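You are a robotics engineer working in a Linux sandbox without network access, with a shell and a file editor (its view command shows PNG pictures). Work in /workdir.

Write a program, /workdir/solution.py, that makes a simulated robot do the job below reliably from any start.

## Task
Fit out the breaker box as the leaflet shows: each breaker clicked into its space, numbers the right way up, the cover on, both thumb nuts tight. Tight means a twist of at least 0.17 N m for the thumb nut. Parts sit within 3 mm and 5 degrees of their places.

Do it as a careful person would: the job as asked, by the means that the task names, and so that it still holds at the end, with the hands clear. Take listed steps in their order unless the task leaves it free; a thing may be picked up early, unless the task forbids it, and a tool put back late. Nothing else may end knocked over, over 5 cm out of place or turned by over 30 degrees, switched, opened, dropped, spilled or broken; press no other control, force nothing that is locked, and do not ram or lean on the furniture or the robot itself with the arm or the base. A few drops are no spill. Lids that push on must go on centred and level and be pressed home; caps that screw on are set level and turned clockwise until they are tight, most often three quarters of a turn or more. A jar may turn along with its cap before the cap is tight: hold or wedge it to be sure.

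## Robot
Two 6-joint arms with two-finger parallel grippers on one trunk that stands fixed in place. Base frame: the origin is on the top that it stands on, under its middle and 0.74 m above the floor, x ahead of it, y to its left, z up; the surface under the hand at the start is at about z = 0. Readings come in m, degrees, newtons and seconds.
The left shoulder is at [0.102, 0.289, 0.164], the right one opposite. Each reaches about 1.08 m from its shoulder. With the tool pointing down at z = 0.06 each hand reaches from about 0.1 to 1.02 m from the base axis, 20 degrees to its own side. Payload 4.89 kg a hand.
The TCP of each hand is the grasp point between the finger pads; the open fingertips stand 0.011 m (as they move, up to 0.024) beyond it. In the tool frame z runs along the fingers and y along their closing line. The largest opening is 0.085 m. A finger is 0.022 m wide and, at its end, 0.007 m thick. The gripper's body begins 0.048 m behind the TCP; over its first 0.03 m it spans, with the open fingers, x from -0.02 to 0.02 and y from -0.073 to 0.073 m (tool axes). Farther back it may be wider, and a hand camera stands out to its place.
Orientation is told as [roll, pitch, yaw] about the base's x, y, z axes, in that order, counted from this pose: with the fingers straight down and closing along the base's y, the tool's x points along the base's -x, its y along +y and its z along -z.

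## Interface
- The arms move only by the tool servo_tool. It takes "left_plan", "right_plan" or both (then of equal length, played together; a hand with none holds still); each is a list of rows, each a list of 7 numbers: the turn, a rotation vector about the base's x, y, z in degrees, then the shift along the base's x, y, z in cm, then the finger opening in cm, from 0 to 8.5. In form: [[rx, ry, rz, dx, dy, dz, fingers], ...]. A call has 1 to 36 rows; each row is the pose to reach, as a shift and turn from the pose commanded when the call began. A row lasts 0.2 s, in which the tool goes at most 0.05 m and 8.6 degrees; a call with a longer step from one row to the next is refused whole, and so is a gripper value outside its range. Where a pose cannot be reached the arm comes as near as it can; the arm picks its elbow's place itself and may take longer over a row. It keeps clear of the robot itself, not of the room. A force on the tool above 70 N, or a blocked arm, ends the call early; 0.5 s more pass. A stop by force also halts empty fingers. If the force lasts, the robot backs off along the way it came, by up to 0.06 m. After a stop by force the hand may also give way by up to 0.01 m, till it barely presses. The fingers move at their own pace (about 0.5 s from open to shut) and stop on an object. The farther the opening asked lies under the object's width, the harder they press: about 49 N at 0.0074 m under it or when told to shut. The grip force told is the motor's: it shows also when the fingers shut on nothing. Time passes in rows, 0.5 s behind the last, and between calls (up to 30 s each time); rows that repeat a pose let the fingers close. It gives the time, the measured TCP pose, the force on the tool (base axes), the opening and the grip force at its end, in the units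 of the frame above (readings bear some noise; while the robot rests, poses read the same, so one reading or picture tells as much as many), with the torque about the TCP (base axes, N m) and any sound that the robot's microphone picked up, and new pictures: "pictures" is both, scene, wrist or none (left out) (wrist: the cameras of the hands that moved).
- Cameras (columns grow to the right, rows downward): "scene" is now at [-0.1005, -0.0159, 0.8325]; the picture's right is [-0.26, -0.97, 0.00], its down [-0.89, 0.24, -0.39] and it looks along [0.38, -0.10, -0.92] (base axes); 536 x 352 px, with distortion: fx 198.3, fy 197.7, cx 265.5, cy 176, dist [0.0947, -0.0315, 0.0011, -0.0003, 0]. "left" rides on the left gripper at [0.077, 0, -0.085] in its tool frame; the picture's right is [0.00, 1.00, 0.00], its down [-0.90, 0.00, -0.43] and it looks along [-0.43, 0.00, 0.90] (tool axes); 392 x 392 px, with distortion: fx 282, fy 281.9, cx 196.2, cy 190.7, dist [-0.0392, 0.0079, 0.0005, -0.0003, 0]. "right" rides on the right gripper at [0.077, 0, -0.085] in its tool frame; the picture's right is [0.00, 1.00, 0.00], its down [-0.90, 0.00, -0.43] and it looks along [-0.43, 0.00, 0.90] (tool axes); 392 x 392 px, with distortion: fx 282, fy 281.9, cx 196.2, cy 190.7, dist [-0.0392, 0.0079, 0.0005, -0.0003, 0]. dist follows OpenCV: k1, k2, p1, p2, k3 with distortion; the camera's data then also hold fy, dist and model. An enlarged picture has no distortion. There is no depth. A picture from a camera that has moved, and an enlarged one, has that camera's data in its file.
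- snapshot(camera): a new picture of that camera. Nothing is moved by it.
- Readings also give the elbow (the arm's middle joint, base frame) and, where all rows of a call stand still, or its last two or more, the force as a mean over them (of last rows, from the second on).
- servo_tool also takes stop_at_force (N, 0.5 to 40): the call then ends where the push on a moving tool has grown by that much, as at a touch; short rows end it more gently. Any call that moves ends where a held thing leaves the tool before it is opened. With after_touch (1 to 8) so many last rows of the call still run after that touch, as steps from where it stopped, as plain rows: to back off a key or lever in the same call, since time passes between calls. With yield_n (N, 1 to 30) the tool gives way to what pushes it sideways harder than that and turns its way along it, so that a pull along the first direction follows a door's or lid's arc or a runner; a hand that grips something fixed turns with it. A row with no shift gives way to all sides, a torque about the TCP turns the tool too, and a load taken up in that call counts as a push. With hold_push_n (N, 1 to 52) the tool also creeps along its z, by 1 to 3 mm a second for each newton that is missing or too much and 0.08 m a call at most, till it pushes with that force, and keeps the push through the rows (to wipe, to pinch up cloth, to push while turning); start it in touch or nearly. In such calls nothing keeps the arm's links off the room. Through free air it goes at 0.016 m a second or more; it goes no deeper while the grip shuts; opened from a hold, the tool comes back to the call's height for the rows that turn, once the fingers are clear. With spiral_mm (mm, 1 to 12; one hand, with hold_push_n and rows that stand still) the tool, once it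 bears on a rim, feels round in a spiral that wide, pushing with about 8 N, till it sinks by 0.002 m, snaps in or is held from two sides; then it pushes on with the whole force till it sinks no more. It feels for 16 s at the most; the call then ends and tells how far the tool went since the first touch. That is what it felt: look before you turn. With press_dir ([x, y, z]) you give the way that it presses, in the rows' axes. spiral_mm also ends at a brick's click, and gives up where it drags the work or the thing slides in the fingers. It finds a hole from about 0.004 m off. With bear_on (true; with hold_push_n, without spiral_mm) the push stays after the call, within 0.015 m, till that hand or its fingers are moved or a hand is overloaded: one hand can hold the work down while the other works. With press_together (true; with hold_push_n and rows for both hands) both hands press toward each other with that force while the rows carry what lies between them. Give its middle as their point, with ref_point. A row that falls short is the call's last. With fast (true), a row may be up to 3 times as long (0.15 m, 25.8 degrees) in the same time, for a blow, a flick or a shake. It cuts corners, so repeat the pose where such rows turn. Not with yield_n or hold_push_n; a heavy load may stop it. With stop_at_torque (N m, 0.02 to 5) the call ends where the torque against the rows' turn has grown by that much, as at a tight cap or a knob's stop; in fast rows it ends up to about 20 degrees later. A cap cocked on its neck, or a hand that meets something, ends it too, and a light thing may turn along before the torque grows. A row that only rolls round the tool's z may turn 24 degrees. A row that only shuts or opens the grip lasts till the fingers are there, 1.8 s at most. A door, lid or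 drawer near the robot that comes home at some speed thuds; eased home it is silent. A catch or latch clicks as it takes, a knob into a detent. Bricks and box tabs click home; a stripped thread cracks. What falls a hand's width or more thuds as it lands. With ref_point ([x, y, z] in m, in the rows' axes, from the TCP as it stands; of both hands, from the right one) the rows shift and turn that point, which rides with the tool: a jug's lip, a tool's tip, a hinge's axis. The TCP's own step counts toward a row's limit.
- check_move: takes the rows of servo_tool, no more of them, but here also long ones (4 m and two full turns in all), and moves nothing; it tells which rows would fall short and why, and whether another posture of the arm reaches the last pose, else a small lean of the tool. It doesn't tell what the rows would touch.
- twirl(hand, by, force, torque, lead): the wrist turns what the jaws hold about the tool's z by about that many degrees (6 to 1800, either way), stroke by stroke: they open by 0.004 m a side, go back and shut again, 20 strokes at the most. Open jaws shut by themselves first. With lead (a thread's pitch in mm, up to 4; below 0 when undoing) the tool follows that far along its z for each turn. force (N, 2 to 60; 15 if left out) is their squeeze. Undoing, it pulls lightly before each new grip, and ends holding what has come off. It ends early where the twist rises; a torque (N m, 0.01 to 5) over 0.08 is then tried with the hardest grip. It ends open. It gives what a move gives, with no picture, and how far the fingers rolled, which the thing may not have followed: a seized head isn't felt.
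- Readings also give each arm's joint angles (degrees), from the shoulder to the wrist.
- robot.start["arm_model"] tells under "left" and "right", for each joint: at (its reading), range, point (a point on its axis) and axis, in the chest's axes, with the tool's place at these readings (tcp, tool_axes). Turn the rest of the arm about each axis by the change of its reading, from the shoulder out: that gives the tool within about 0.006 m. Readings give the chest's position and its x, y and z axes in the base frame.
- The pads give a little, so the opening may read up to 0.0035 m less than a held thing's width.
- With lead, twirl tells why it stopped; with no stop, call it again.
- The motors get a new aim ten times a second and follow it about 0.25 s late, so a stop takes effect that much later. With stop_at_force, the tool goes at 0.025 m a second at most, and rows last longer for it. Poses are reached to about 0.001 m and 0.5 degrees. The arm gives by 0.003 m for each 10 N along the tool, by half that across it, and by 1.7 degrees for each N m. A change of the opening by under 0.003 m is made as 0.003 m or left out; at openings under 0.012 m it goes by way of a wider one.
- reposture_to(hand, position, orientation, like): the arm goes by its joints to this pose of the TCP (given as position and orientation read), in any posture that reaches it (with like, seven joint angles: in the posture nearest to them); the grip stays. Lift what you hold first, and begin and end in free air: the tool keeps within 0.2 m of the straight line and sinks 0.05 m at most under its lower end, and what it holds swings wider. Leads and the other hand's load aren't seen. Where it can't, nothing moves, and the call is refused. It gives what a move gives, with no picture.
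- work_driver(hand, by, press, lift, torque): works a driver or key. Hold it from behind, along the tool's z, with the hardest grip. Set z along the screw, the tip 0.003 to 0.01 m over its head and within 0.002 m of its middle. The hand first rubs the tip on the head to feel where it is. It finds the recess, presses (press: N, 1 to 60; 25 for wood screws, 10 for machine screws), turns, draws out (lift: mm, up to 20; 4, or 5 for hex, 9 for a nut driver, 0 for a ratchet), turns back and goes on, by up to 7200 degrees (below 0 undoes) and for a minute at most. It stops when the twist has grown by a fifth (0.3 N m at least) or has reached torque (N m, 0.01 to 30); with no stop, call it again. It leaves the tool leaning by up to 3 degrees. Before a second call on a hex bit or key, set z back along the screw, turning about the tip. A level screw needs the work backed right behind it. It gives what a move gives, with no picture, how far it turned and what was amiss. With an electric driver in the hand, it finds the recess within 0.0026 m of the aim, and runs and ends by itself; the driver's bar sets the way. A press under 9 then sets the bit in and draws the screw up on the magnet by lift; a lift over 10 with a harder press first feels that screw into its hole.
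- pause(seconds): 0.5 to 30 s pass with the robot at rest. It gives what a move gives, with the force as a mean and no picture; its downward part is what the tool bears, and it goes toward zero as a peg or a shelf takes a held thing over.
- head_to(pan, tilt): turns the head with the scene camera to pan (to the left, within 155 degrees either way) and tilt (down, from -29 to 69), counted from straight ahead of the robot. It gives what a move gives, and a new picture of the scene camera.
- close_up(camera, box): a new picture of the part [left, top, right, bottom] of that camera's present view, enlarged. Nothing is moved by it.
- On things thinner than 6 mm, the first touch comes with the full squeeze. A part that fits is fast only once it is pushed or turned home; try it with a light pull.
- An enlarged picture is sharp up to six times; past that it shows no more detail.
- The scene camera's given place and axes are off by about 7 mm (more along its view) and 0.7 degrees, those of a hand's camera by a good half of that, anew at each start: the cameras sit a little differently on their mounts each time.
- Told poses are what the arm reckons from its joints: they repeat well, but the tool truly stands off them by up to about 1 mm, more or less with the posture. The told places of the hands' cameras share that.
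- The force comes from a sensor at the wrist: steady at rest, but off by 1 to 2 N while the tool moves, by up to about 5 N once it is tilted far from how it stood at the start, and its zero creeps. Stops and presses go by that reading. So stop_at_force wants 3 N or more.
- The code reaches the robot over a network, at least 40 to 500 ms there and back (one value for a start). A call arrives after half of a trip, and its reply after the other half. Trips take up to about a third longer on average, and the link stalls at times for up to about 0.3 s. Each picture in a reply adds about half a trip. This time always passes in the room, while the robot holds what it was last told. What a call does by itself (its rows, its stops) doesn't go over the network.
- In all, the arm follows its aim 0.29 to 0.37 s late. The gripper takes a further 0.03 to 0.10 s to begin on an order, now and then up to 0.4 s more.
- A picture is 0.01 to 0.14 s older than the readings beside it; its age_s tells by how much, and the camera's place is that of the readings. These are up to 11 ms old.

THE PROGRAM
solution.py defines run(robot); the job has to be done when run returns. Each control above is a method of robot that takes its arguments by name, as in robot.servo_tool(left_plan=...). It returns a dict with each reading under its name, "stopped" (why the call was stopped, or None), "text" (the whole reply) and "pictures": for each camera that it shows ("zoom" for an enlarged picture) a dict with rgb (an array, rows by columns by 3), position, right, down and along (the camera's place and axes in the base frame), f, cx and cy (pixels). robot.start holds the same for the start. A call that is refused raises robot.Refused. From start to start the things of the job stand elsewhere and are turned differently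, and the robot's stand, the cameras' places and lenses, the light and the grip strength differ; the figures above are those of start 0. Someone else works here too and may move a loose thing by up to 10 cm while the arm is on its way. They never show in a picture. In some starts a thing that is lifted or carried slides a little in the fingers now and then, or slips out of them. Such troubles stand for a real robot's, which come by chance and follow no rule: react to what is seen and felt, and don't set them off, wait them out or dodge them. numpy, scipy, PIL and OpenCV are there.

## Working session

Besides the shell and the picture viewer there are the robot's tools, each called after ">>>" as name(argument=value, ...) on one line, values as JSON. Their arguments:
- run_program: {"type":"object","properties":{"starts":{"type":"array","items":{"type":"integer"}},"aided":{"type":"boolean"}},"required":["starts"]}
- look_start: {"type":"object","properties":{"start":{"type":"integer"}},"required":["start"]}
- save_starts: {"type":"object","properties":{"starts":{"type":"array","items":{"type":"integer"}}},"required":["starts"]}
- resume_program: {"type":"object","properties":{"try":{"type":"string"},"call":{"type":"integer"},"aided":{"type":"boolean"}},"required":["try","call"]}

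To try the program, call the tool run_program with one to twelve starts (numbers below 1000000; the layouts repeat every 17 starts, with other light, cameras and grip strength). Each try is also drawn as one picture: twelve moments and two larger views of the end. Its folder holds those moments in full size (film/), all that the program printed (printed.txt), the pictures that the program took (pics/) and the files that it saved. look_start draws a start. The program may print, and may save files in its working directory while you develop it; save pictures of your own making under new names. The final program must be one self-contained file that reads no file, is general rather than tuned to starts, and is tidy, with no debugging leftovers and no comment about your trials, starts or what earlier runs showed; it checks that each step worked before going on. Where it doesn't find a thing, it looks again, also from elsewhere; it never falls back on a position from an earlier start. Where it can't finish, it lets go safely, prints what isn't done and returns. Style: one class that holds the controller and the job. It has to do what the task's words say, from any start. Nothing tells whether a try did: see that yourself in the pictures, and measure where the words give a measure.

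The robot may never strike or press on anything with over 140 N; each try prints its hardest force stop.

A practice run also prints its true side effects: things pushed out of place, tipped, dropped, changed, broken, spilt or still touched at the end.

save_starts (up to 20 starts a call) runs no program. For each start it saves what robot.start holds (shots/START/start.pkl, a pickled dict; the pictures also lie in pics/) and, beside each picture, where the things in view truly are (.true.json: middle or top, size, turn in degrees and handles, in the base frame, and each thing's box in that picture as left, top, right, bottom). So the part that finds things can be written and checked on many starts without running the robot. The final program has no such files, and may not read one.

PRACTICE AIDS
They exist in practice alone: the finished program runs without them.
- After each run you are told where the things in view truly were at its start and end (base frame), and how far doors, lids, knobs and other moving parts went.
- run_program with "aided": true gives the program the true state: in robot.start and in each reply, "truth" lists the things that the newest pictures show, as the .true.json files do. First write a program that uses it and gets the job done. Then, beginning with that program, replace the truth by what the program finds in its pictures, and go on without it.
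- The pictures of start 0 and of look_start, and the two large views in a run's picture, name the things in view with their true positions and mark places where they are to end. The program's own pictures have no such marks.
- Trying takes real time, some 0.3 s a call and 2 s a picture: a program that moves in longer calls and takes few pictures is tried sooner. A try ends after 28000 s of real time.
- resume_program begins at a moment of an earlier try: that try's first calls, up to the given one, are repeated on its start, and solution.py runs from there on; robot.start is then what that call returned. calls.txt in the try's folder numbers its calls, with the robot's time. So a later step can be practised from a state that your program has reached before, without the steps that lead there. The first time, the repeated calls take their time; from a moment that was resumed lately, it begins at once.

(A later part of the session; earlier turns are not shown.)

View /workdir/runs/030_start310/film.png

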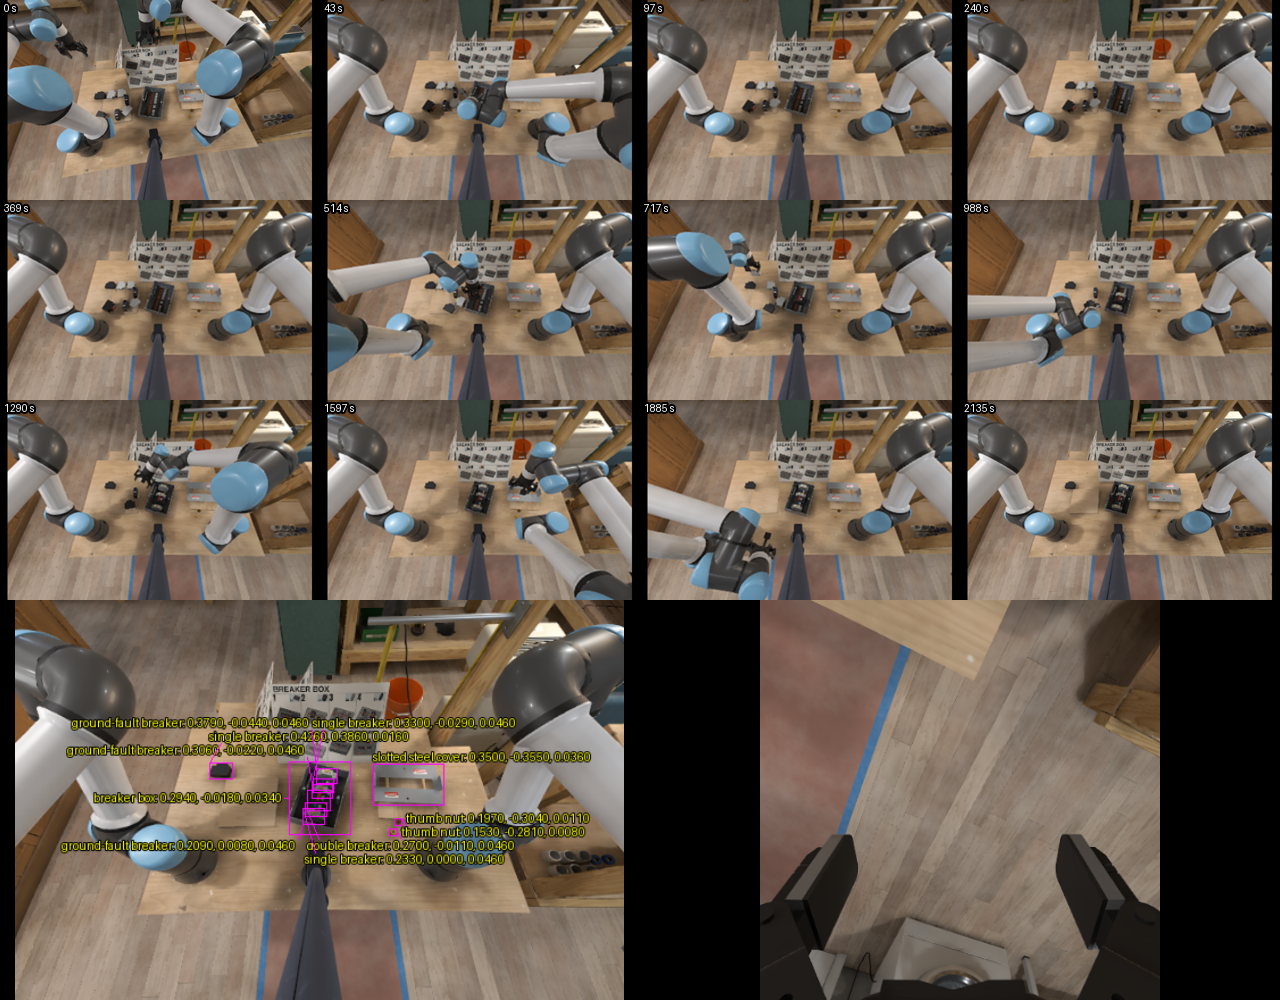

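```bash
cd /workdir; ls; ls src tmp | head -150; wc -l src/*.py solution.py; cat tmp/pp.py; cat tmp/plain.py
```

```text
__pycache__
build.py
dev.py
hooks.py
job.py
mont.py
off.py
pics
runs
shots
solution.py
src
start0
tmp
src:
10_core.py
20_models.py
30_look.py
40_fit.py
50_find.py
60_grasp.py
70_handle.py
80_job.py

tmp:
a.png
b.png
ba.py
boxfit.pkl
brkfit.pkl
c.png
cal.pkl
chk23.py
e1.py
e10.py
e11.py
e12.py
e13.py
e14.py
e15.py
e2.py
e3.py
e4.py
e5.py
e6.py
e7.py
e8.py
e9.py
e_bar.py
e_box.py
e_brk.py
e_close.py
e_head.py
e_leaf.py
e_nut.py
e_plan.py
e_rim.py
e_route.py
e_self.py
e_self2.py
e_why.py
ed1.py
ed2.py
ed3.py
ed30.py
ed31.py
ed32.py
ed33.py
ed34.py
ed35.py
ed4.py
ed40.py
ed5.py
ed6.py
frozen
job_old.py
lay.py
leaf.png
lg.sh
lst.py
m.png
m2.png
mbox.py
mbox2.py
mbrk.py
mcov.py
meas.py
mkcal.py
mv.py
n1.py
n10.py
n11.py
n2.py
n3.py
n4.py
n5.py
n6.py
n6_after.txt
n6_before.txt
n7.py
n8.py
n9.py
nutcol.pkl
o1.txt
o2.txt
o6.txt
o7.txt
p1.txt
p2.txt
plain.py
pp.py
q22.pkl
scenes0.png
scenes1.png
selfS.pkl
solution_023.py
solution_029.py
src_v1
src_v2
src_v3
src_v4
src_v5
src_v6
sub.py
synth1.txt
t1.py
t_brk.py
t_cover.py
t_data.py
t_drop.py
t_end.py
t_lim.py
t_none.py
t_nut.py
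t_park.py
t_self.py
things.pkl
vv.py
   454 src/10_core.py
   163 src/20_models.py
   124 src/30_look.py
   220 src/40_fit.py
   266 src/50_find.py
   212 src/60_grasp.py
   241 src/70_handle.py
   157 src/80_job.py
  1837 solution.py
  3674 total
# pp.py out cols scale run call...   (pictures of a plain run by call number)
import sys,glob,cv2,numpy as np
out,cols,sc=sys.argv[1],int(sys.argv[2]),float(sys.argv[3]); ims=[]
for a in sys.argv[4:]:
    if '_' in a:
        run=a; C=[int(l.split()[0]) for l in open('/workdir/runs/%s/calls.txt'%run) if l.split()[3]=='close_up']
        P=sorted(glob.glob('/workdir/runs/%s/pics/*_zoom.png'%run),key=lambda f:int(f.split('/')[-1].split('_')[0])); assert len(P)==len(C); continue
    im=cv2.imread(P[C.index(int(a))]); im=cv2.resize(im,None,fx=sc*392/im.shape[0],fy=sc*392/im.shape[0],interpolation=cv2.INTER_CUBIC); im=(255*(im/255.)**0.75).astype(np.uint8)
    cv2.putText(im,run[9:]+':'+a,(3,14),0,0.5,(0,255,255),1); ims.append(im)
h=max(i.shape[0] for i in ims);w=max(i.shape[1] for i in ims)
ims=[cv2.copyMakeBorder(i,0,h-i.shape[0],0,w-i.shape[1],0) for i in ims]
while len(ims)%cols: ims.append(ims[0]*0)
cv2.imwrite(out,np.vstack([np.hstack(ims[i:i+cols]) for i in range(0,len(ims),cols)]))
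import sys,json; sys.path.insert(0,'/workdir')
from off import *
class Plain:
    def __init__(s,run):
        s.j=mk(int(run.split('start')[1])); s.L=[l.split() for l in open('/workdir/runs/%s/calls.txt'%run)]
        s.C=[int(l[0]) for l in s.L if l[3]=='close_up']
        s.P=sorted(glob.glob('/workdir/runs/%s/pics/*_zoom.json'%run),key=lambda f:int(f.split('/')[-1].split('_')[0]))
    def view(s,c,arm,opening=0.085):
        j=s.j; f=s.P[s.C.index(c)]; d=json.load(open(f)); E=np.eye(4); E[:3]=np.column_stack([d[x] for x in('right','down','along','position')])
        T=E@np.linalg.inv(j.CAMERA_MOUNT); T[:3,:3]=Rotation.from_matrix(T[:3,:3]).as_matrix()
        q=j.inverse(arm,T)
        if q is not None: setq(j,arm,q,opening)
        j.state[arm.name+'_position']=T[:3,3]; j.state[arm.name+'_orientation']=Rotation.from_matrix((T@j.TOOL_DOWN)[:3,:3]).as_euler('xyz',degrees=True)
        v=Record(camera=arm,holder=T,focal=d['f'],centre=(d['cx'],d['cy']),rgb=cv2.imread(f[:-4]+'png')[:,:,::-1].copy(),robot=j.placed(T,j.gripper(opening)[:-1]),id=c)
        return j.develop(v)
```

```bash
cd /workdir; ls runs | tail -14; cat runs/030_start310/printed.txt; head -120 runs/030_start310/calls.txt | cut -c1-140
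```

```text
028_start222
028_start223
030_start219
030_start300
030_start301
030_start302
030_start303
030_start304
030_start305
030_start306
030_start307
030_start308
030_start309
030_start310
Trouble: the double has been moved.
Trouble: a finger met something on its way to the double.
Trouble: a finger met something on its way to the ground-fault.
Trouble: the ground-fault has been moved.
Trouble: a finger met something on its way to the ground-fault.
Trouble: the ground-fault has been moved.
Trouble: the ground-fault has been moved.
Trouble: the ground-fault has been moved.
Trouble: the ground-fault has been moved.
Trouble: the ground-fault has been moved.
Trouble: the ground-fault has been moved.
Trouble: the single has been moved.
Trouble: the single has been moved.
Trouble: the single has been moved.
Trouble: the single has been moved.
Stopped, as no single is to be seen. Not done: the single breaker in space 6, the cover, the upper nut, the lower nut.
1 2.2 s servo_tool
2 4.9 s servo_tool
3 6.4 s head_to
4 11.7 s servo_tool
5 17.4 s servo_tool
6 17.7 s close_up
7 18.6 s close_up
8 26.7 s servo_tool
9 27.0 s close_up
10 30.7 s servo_tool
11 31.1 s close_up
12 34.4 s servo_tool
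13 34.8 s close_up
14 38.3 s servo_tool
15 38.7 s close_up
16 42.6 s servo_tool
17 42.9 s close_up
18 51.2 s servo_tool
19 56.2 s servo_tool
20 58.6 s servo_tool
21 66.5 s servo_tool
22 66.9 s close_up
23 70.5 s servo_tool
24 70.8 s close_up
25 74.5 s servo_tool
26 74.9 s close_up
27 78.5 s servo_tool
28 78.9 s close_up
29 84.7 s servo_tool
30 86.7 s servo_tool
31 87.1 s close_up
32 97.4 s servo_tool
33 98.6 s servo_tool
34 98.9 s close_up
35 99.5 s close_up
36 101.5 s close_up
37 109.5 s servo_tool
38 109.8 s close_up
39 114.3 s servo_tool
40 114.6 s close_up
41 118.5 s servo_tool
42 118.9 s close_up
43 142.1 s servo_tool
44 144.6 s servo_tool
45 145.0 s close_up
46 158.8 s servo_tool
47 159.2 s close_up
48 163.1 s servo_tool
49 163.5 s close_up
50 167.7 s servo_tool
51 168.1 s close_up
52 192.6 s servo_tool
53 196.6 s servo_tool
54 196.9 s close_up
55 207.2 s servo_tool
56 207.5 s close_up
57 211.8 s servo_tool
58 212.1 s close_up
59 215.4 s servo_tool
60 215.8 s close_up
61 240.0 s servo_tool
62 240.3 s close_up
63 249.2 s servo_tool
64 249.6 s close_up
65 252.7 s servo_tool
66 253.0 s close_up
67 256.7 s servo_tool
68 257.1 s close_up
69 281.2 s servo_tool
70 281.5 s close_up
71 284.5 s close_up
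72 292.8 s servo_tool
73 294.8 s servo_tool
74 295.1 s close_up
75 298.9 s servo_tool
76 299.2 s close_up
77 304.4 s servo_tool
78 304.7 s close_up
79 326.5 s servo_tool
80 330.4 s servo_tool
81 330.8 s close_up
82 343.6 s servo_tool
83 349.2 s servo_tool
84 349.5 s close_up
85 352.1 s servo_tool
86 352.5 s close_up
87 365.0 s servo_tool
88 368.7 s servo_tool
89 374.7 s servo_tool
90 375.1 s close_up
91 379.0 s servo_tool
92 379.4 s close_up
93 386.7 s servo_tool
94 387.1 s check_move
95 387.4 s close_up
96 388.9 s servo_tool
97 390.8 s servo_tool
98 395.0 s servo_tool
99 395.3 s close_up
100 398.3 s servo_tool
101 398.7 s close_up
102 403.2 s servo_tool
103 403.5 s check_move
104 403.9 s close_up
105 407.5 s servo_tool
106 408.9 s servo_tool
107 410.6 s servo_tool
108 417.8 s servo_tool
109 426.6 s servo_tool
110 431.1 s servo_tool
111 431.5 s close_up
112 435.7 s servo_tool
113 436.1 s close_up
114 442.6 s servo_tool
115 442.9 s check_move
116 443.2 s close_up
117 447.0 s servo_tool
118 449.1 s servo_tool
119 449.5 s close_up
120 451.6 s servo_tool
```

```bash
cd /workdir; cat src/30_look.py src/40_fit.py
```

```text
    # ------------------------------------------------------------------ taking pictures

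    def picture(self, camera, around=None):
        """A view from a hand's or the head's camera, enlarged to the given points if there are any."""
        lens = self.robot.start["pictures"][camera.name]
        size = np.array(lens["rgb"].shape[1::-1])
        low, high = np.zeros(2), size
        if around is not None:
            whole = Record(camera=camera, holder=self.holder(camera), focal=lens["f"], centre=(lens["cx"], lens["cy"]))
            pixels = self.project(whole, around)[0]
            half = np.minimum(1, max((np.ptp(pixels, axis=0) / size).max(), 1 / 6)) * size / 2
            middle = np.clip((pixels.min(0) + pixels.max(0)) / 2, half, size - half)
            low, high = middle - half, middle + half
        shot = self.call("close_up", camera=camera.name, box=[round(v) for v in (*low, *high)])["pictures"]["zoom"]
        view = Record(camera=camera, holder=self.holder(camera), focal=shot["f"], centre=(shot["cx"], shot["cy"]),
                      rgb=shot["rgb"], robot=np.vstack([self.mast[:-1]] + [self.body(arm) for arm in self.arms
                                                                           if arm is not camera]))
        if camera is not self.head:
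            fingers = self.gripper(float(self.reading(camera, "opening")))[:-1]
            view.robot = np.vstack([view.robot, self.links(camera, self.angles(camera))[1][:5],
                                    self.placed(view.holder, fingers)])
        return self.develop(view)

    def develop(self, view):
        """Adds the picture's tones, for edges, and its colours as told from those of the wooden top."""
        rgb = cv2.GaussianBlur(view.rgb.astype(np.float32), (0, 0), 0.7)
        view.size = np.array(rgb.shape[1::-1])
        view.tone = np.sqrt(rgb + 6) @ np.array([[0.3, 1.2, -0.6], [0.45, 0, 1.2], [0.25, -1.2, -0.6]], np.float32)
        red, green, blue = np.log(rgb + 8).transpose(2, 0, 1)
        light, warm, yellow = (red + green + blue) / 3, red - blue, 2 * green - red - blue
        lit = light > np.log(60)
        if view.camera.wood is None:
            wood = lit & (abs(warm - np.percentile(warm[lit], 80)) < 0.12)
            view.camera.wood = [np.median(channel[wood]) for channel in (light, warm, yellow)]
        warm, yellow = warm - view.camera.wood[1], yellow - view.camera.wood[2]
        wood = lit & (abs(warm) < 0.1)
        light = light - (np.median(light[wood]) if wood.mean() > 0.1 else view.camera.wood[0])
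        view.colours = np.dstack([0.6 * light, warm, 0.7 * yellow])
        grey = (-warm - 0.17) / 0.1
        tints = {"wood": (0.17 - abs(warm)) / 0.1, "grey": grey,
                 "dark": np.maximum(np.minimum(grey, (-light - 0.25) / 0.2), (-light - 0.75) / 0.3),
                 "light": np.minimum((-warm - 0.12) / 0.1, (light + 0.6) / 0.25),
                 "red": (-yellow - 0.25) / 0.15, "yellow": np.minimum(yellow - 0.2, warm - 0.15) / 0.15,
                 "blue": (-warm - 0.6) / 0.15, "copper": (warm - 0.15) / 0.15,
                 "brass": np.minimum(yellow - 0.12, np.maximum(warm - 0.1, light - 0.05)) / 0.08}
        view.tints = np.clip(np.dstack([tints[name] for name in self.TINTS]), -1, 1)
        return view

    def holder(self, camera):
        """The pose of what carries a camera."""
        return self.head.pose if camera is self.head else self.tool(camera)

    def turn_head(self, pan, tilt):
        shot = self.call("head_to", pan=pan, tilt=tilt)["pictures"]["scene"]
        self.head.pose = np.eye(4)
        self.head.pose[:3] = np.column_stack([shot[key] for key in ("right", "down", "along", "position")])

    @staticmethod
    def eye(view):
        return view.holder @ view.camera.mount

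    def project(self, view, points):
        """Pixels and depths of points in the base frame."""
        eye = self.eye(view)
        local = (points - eye[:3, 3]) @ eye[:3, :3]
        depth = np.maximum(local[..., 2], 1e-3)
        return view.focal * local[..., :2] / depth[..., None] + view.centre, depth

    @staticmethod
    def sample(image, pixels):
        """An image's values between its pixels; zero outside."""
        grid = pixels.astype(np.float32).reshape(len(pixels), -1, 2)
        values = cv2.remap(image, grid, None, cv2.INTER_LINEAR)
        return values.reshape(pixels.shape[:-1] + image.shape[2:])

    @staticmethod
    def hidden(eye, points, solids, margin):
        """Which points have one of the solids, grown by the margin, between them and the eye."""
        turns = solids[:, 3:12].reshape(-1, 3, 3)
        start = (points[None] - solids[:, None, :3]) @ turns
        way = (eye - solids[:, None, :3]) @ turns - start + 1e-12
        half = (solids[:, 12:15] + solids[:, 15:] * [1, 1, 0.7] + margin)[:, None]
        near, far = (-np.sign(way) * half - start) / way, (np.sign(way) * half - start) / way
        miss = abs(start[..., 0] * way[..., 1] - start[..., 1] * way[..., 0]) / np.hypot(way[..., 0], way[..., 1])
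        beside_round = (solids[:, 15:] > 0) & (miss > half[..., 0])
        return ((np.maximum(near.max(2), 0) < np.minimum(far.min(2), 1)) & ~beside_round).any(0)

    def viewpoint(self, arm, target, distance, earlier, sight_angle=30, tool_angle=0):
        """The nearest free posture that shows the target, from another side than the earlier views."""
        now, obstacles, neighbour = self.angles(arm), self.obstacles(), self.parked_body(self.other(arm))
        choices = []
        for yaw, tilt in itertools.product(range(0, 360, 20), itertools.product((0, 25, -25), (-10, 3, 22), [0])):
            pose = self.frame(turn=(0, 0, yaw)) @ self.frame(turn=tilt) @ self.TOOL_DOWN
            eye = pose @ arm.mount
            sight = self.unit(eye[:3, :3] @ (0, -0.08, 1))
            pose[:3, 3] = target - distance * sight - eye[:3, 3]
            fresh = all(sight @ self.unit(target - self.eye(view)[:3, 3])
                        < np.cos(np.radians(sight_angle)) and self.apart(pose, view.holder)[1] > tool_angle
                        for view in earlier)
            angles = self.inverse(arm, pose) if fresh else None
            if angles is not None:
                lean = np.degrees(np.arccos(-sight[2]))
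                choices.append((np.linalg.norm(angles - now) + abs(lean - 24) / 30, angles, sight))

        def clear(angles, sight):
            beam = self.capsule(target - 0.05 * sight, target - (distance - 0.05) * sight, 0.015)[None]
            robot = np.vstack([self.mast, neighbour, self.links(arm, angles)[1][:5]])
            hand, own, _ = self.room(arm, angles, self.WIDE, obstacles, neighbour=neighbour)
            return hand > 0.025 and own > 0.015 and self.gap(beam, robot) > 0

        good = (angles for _, angles, sight in sorted(choices, key=lambda choice: choice[0]) if clear(angles, sight))
        return next((angles for angles in itertools.islice(good, 4) if self.route(arm, angles)), None)

    def look(self, arm, target, distance, count, **wishes):
        """Views of a point from as many sides as asked for and as can be had."""
        self.park(self.other(arm))
        views, arm.grip = [], self.WIDE
        for _ in range(count):
            angles = self.viewpoint(arm, np.array(target), distance, views, **wishes)
            if angles is not None:
                self.travel(arm, angles)
                views.append(self.picture(arm))
        return views

    # ------------------------------------------------------------------ fitting models to pictures

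    def visible_marks(self, model, pose, view, others):
        """The model's marks that a view shows, each put on the side of its bevel that draws the edge."""
        marks, eye = model.marks, self.eye(view)[:3, 3]
        points = self.carry(pose, marks[:, :3])
        toward = self.unit(eye - points) @ pose[:3, :3]
        first, second = (marks[:, 6:9] * toward).sum(1), (marks[:, 9:12] * toward).sum(1)
        pixels = self.project(view, points)[0]
        shown = (np.maximum(first, second) > 0.1) & (pixels > 4).all(1) & (pixels < view.size - 5).all(1)
        shown &= abs((marks[:, 3:6] * toward).sum(1)) < 0.93
        for solids, margin in ((self.placed(pose, model.solids), -0.0004), (others, 0.0005), (view.robot, 0.002)):
            shown[shown] = ~self.hidden(eye, points[shown], solids, margin)
        share = np.where(np.minimum(first, second) > 0.15, 0.5, (first > second) == (first + second > 0))[:, None]
        marks = marks.copy()
        marks[:, :3] -= marks[:, 12:13] * (share * marks[:, 6:9] + (1 - share) * marks[:, 9:12])
        return marks[shown]

    def match(self, marks, pose, view, reach):
        """For each mark: the nearest clear edge across it within reach, the way across, and its weight."""
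        points = self.carry(pose, marks[:, :3])
        pixels, depth = self.project(view, points)
        along = self.unit(self.project(view, points + 1e-4 * marks[:, 3:6] @ pose[:3, :3].T)[0] - pixels)
        across = along[:, ::-1] * [1, -1]
        span = max(2.0, reach * view.focal / np.median(depth))
        offsets = np.arange(-np.ceil(span) - 1, np.ceil(span) + 1.1, 0.5)
        grid = (pixels[:, None, None] + offsets[:, None, None] * across[:, None, None]
                + np.array([[-1.5], [0], [1.5]]) * along[:, None, None])
        tones = self.sample(view.tone, grid).mean(2)
        slopes = tones[:, 2:] - tones[:, :-2]
        strength = np.linalg.norm(slopes, axis=2)
        left, middle, right = strength[:, :-2], strength[:, 1:-1], strength[:, 2:]
        peaks = (middle >= left) & (middle > right) & (slopes[:, 1:-1, 0] * marks[:, 13:] >= 0)
        merit = peaks * middle / (middle + 0.2 * span) * np.exp(-(offsets[2:-2] / span) ** 2)
        best = (np.arange(len(marks)), merit.argmax(1))
        left, middle, right = left[best], middle[best], right[best]
        found = offsets[2:-2][best[1]] + 0.25 * (left - right) / np.minimum(left + right - 2 * middle, -1e-6)
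        weight = peaks[best] * np.clip((middle - 0.08) / 0.25, 0, 1)
        return pixels + np.clip(found, -span - 1, span + 1)[:, None] * across, across, weight, span

    def fit(self, model, pose, views, spread, reaches, others=None, camera=None, axes=np.eye(3)):
        """Moves a model onto the edges in the views; with a camera given, its mount is adjusted too.

        `spread` is how far off the pose may be: mm along and degrees about the given axes.
        Gives the pose, the share of its marks that lie on an edge, and how many marks were seen.
        """
        others = self.table if others is None else others
        pivot = model.marks[:, :3].mean(0)
        start = pose @ self.frame(pivot)
        basis = np.eye(12)
        basis[:3, :3] = basis[3:6, 3:6] = axes
        firmness = basis * np.r_[spread, [5, 5, 5, 0.7, 0.7, 0.7] if camera else [1e-6] * 6] ** -2.0 @ basis.T
        scale = np.tile(np.repeat([0.001, np.pi / 180], 3), 2)
        nominal = np.eye(4) if camera in (None, self.head) else self.CAMERA_MOUNT
        support, count = 0.0, 0
        for step, reach in enumerate(reaches):
            if step % 3 == 0:
                shown = [(view, self.visible_marks(model, pose, view, others)) for view in views]
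                shown = [(view, marks) for view, marks in shown if len(marks)]
            matches = [self.match(marks, pose, view, reach / 1000) for view, marks in shown]
            for _ in range(3):
                centre = pose @ self.frame(pivot)
                shift, turn = self.difference(start, centre)
                slip, twist = self.difference(np.eye(4), np.linalg.inv(nominal) @ (camera.mount if camera else nominal))
                normal = firmness.copy()
                pull = -firmness @ np.r_[shift * 1000, turn, slip * 1000, twist]
                support, count = 0.0, 0
                for (view, marks), (found, across, weight, span) in zip(shown, matches):
                    eye, points = self.eye(view), self.carry(pose, marks[:, :3])
                    local = (points - eye[:3, 3]) @ eye[:3, :3]
                    flat = local[:, :2] / local[:, 2:]
                    error = ((view.focal * flat + view.centre - found) * across).sum(1)
                    slope = np.column_stack([across, -(across * flat).sum(1)]) * view.focal / local[:, 2:]
                    push = slope @ eye[:3, :3].T
                    rows = np.hstack([push, self.cross(points - centre[:3, 3], push),
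                                      (view.camera is camera) * np.hstack([-slope, self.cross(slope, local)])]) * scale
                    trust = weight / (1 + (error / max(0.6, span / 4)) ** 2)
                    normal += rows.T @ (rows * trust[:, None])
                    pull -= rows.T @ (error * trust)
                    tolerance = np.maximum(1.0, 0.0007 * view.focal / local[:, 2])
                    support, count = support + (weight * (abs(error) < tolerance)).sum(), count + len(marks)
                change = np.linalg.solve(normal, pull)
                pose = (self.frame(centre[:3, 3] + change[:3] / 1000, change[3:6])
                        @ self.shifted(pose, -centre[:3, 3]))
                if camera:
                    camera.mount = camera.mount @ self.frame(change[6:9] / 1000, change[9:])
        return pose, support / max(count, 1), count

    def as_seen(self, model, pose, view, others):
        """A model of just the edges that a view shows clearly, each put exactly where it shows."""
        marks = self.visible_marks(model, pose, view, others)
        if len(marks):
            found, _, weight, _ = self.match(marks, pose, view, 0.001)
            pixels, depth = self.project(view, self.carry(pose, marks[:, :3]))
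            shifts = (found - pixels) * depth[:, None] / view.focal
            marks[:, :3] += shifts @ self.eye(view)[:3, :2].T @ pose[:3, :3]
            marks[:, 12] = 0
            marks = marks[(weight > 0.5) & (np.linalg.norm(shifts, axis=1) < 0.001)]
        return Record(solids=model.solids[:0], marks=marks) if len(marks) > 25 else model

    def evidence(self, view, known, blur):
        """Maps of a view's colours and edge directions, blank where the robot or a known thing is in the way."""
        eye = self.eye(view)
        pixels = np.dstack(np.meshgrid(*(np.arange(1, size, 3) for size in view.size)))
        rays = np.dstack([(pixels - view.centre) / view.focal, np.ones(pixels.shape[:2])]) @ eye[:3, :3].T
        ground = (eye[:3, 3] + rays * (0.012 - eye[2, 3]) / np.minimum(rays[..., 2:], -0.05)).reshape(-1, 3)
        covered = self.hidden(eye[:3, 3], ground, np.vstack([view.robot, known]), 0.001).reshape(pixels.shape[:2])
        clear = cv2.resize((~covered).astype(np.float32), tuple(view.size))[..., None]
        width = blur * view.focal / eye[2, 3]
        smooth = cv2.GaussianBlur(view.colours, (0, 0), max(0.5, width / 3))
        down, right = np.gradient(smooth, axis=(0, 1))
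        twice = np.dstack([(right ** 2 - down ** 2).sum(2), 2 * (right * down).sum(2)])
        edges = twice / (np.linalg.norm(twice, axis=2, keepdims=True) + (0.1 / max(2.0, width)) ** 2)
        edges = cv2.GaussianBlur(edges, (0, 0), width / 1.5) * (0.3 + 0.7 * clear)
        return [np.pad(chart.transpose(2, 0, 1), ((0, 0), (1, 1), (1, 1))).astype(np.float32, order="C")
                for chart in (view.tints * clear, edges)]

    def rate(self, model, poses, view, maps, marks=None):
        """How well each of many poses agrees with a view's colours or, given marks, with its edges."""
        rows = (model.spots if marks is None else marks).astype(np.float32).T
        into = np.tensordot(np.linalg.inv(self.eye(view))[:3], poses, (1, 1)).astype(np.float32)
        turns, shifts = np.ascontiguousarray(into[..., :3]), into[..., 3:]
        x, y, z = turns @ rows[:3] + shifts
        z = np.maximum(z, 1e-3)
        x, y = x / z, y / z
        u, v = (np.clip(flat * np.float32(view.focal) + np.float32(centre + 1.5), 0, int(size) + 1).astype(np.int32)
                for flat, centre, size in zip((x, y), view.centre, view.size))
        pixels, toward = v * maps[0].shape[2] + u, -self.unit((turns * shifts).sum(0))
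        if marks is None:
            weight = np.maximum(toward @ rows[3:6], 0) * rows[7]
            value = maps[0].take(pixels + rows[6].astype(np.int32) * maps[0][0].size)
        else:
            weight = np.maximum(toward @ rows[6:9], toward @ rows[9:12]).clip(0, 0.6)
            right, down, ahead = turns @ rows[3:6]
            x, y = right - x * ahead, down - y * ahead
            value = ((maps[1][0].take(pixels) * (y * y - x * x) - 2 * maps[1][1].take(pixels) * x * y)
                     / (x * x + y * y + 1e-9))
        return np.einsum("ij,ij->i", value, weight) / (weight.sum(1) + 1e-6)

    def total(self, model, poses, views, maps, marks=None):
        return np.concatenate([sum(self.rate(model, part, *seen, marks) for seen in zip(views, maps))
                               for part in np.array_split(poses, len(poses) // 500 + 1)])

    def search(self, model, views, maps, area, turns, step):
        """Poses of a model, turned in the given ways, in an area (x0, x1, y0, y1), best first."""
        def spread(turns, cells):
            poses = np.tile(np.array(turns), (len(cells), 1, 1, 1))
            poses[:, :, :2, 3] += cells[:, None]
            return poses.reshape(-1, 4, 4)

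        cells = np.dstack(np.meshgrid(np.arange(*area[:2], step), np.arange(*area[2:], step))).reshape(-1, 2)
        if len(cells) * len(turns) > 200000:
            promise = self.total(model, spread(turns[::len(turns) // 8 + 1], cells), views, maps)
            cells = cells[np.argsort(-promise.reshape(len(cells), -1).max(1))[:200000 // len(turns)]]
        poses = spread(turns, cells)
        scores = self.total(model, poses, views, maps)
        best, marks = np.argsort(-scores)[:16000], model.marks[::max(1, len(model.marks) // 110)]
        return poses[best][np.argsort(-scores[best] - 1.5 * self.total(model, poses[best], views, maps, marks))]

    def heights(self, corner, cells, step):
        """A map of how high the known things stand, in square cells from a corner on."""
        solids = np.vstack([self.obstacles()[1:], *self.uneven])
        ground = np.dstack(np.meshgrid(*(np.arange(count) * step for count in cells), indexing="ij")) + corner
        above = [self.hidden(np.array([*corner, 1000]), np.insert(ground.reshape(-1, 2), 2, z, axis=1),
                             solids[solids[:, 2] < 0.3], 0.0005) for z in np.arange(0.0025, 0.1, 0.005)]
        return 0.005 * np.sum(above, axis=0).reshape(cells)

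    def tumbles(self, model, count):
        """Random turns of a fallen thing; many have an edge or a face level."""
        angles = self.random.uniform(0, 360, (count, 3))
        angles[:, 1] = np.degrees(np.arccos(self.random.uniform(np.cos(np.radians(model.tips)), 1, count)))
        angles = np.where(self.random.uniform(size=(count, 3)) < (0.6, 0.4, 0), 90 * np.round(angles / 90), angles)
        return Rotation.from_euler("zxz", angles, degrees=True).as_matrix()

    @staticmethod
    def varied(scores, places, count):
        """The numbers of the best scores, with no more than a small share from any one patch of the table."""
        patches = np.round(places[:, :2] / 0.04) @ (1, 1000)
        order = np.lexsort((-scores, patches))
        crowded = np.arange(len(order)) - np.searchsorted(patches[order], patches[order]) > count / 20
        return order[np.lexsort((-scores[order], crowded))[:count]]

    def search_fallen(self, model, views, maps, area):
        """Poses of a model that lies anyhow on whatever is in an area, best first: random ones, then refined."""
        def poses_of(turns, middles):
            poses = np.tile(np.eye(4), (len(turns), 1, 1))
            poses[:, :3, :3], poses[:, :3, 3] = turns, middles - turns @ model.middle
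            return poses

        def score(poses):
            return self.total(model, poses, views, maps) + 3 * self.total(model, poses, views, maps, marks)

        marks, tumbles, kept = model.marks[::len(model.marks) // 70 + 1], self.tumbles(model, 40000), []
        low, high = np.array(area[::2]), np.array(area[1::2])
        relief = self.heights(low - 0.16, tuple(((high - low + 0.33) / 0.005).astype(int)), 0.005)
        feet = (marks[::2, :3] - model.middle) @ np.swapaxes(tumbles, 1, 2)
        strides = np.array([relief.shape[1], 1])
        footprints = np.round(0.8 * feet[..., :2] / 0.005).astype(int) @ strides
        places = self.random.uniform(low, high, (len(tumbles), 2))
        for _ in range(24):
            cells = np.round((places - low + 0.16) / 0.005).astype(int) @ strides
            middles = np.column_stack([places, (relief.take(cells[:, None] + footprints) - feet[..., 2]).max(1)])
            poses = poses_of(tumbles, middles)
            likely = self.varied(self.total(model, poses, views, maps), places, 8000)
            best = likely[self.varied(score(poses[likely]), places[likely], 150)]
            kept.append((tumbles[best], middles[best]))
            places = np.vstack([places[best].repeat(100, 0), self.random.uniform(low, high, (25000, 2))])
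            places = self.random.permutation(np.clip(self.random.normal(places, 0.01), low, high))
        turns, middles = map(np.concatenate, zip(*kept))
        for width in (1, 0.7, 0.5, 0.35, 0.25, 0.2):
            steps = self.random.normal(0, width, (len(turns), 50, 6)) * (np.arange(50) > 0)[:, None]
            reach = min(0.25, 0.01 / np.linalg.norm(marks[:, :3] - model.middle, axis=1).mean())
            turns = Rotation.from_rotvec(reach * steps[..., 3:].reshape(-1, 3)).as_matrix() @ turns.repeat(50, 0)
            middles = (middles[:, None] + model.step * steps[..., :3]).reshape(-1, 3)
            scores = score(poses_of(turns, middles)).reshape(-1, 50)
            order = self.varied(scores.max(1), middles[::50], int(0.65 * len(scores)))
            best = 50 * order + scores.argmax(1)[order]
            turns, middles = turns[best], middles[best]
        return poses_of(turns, middles)
```

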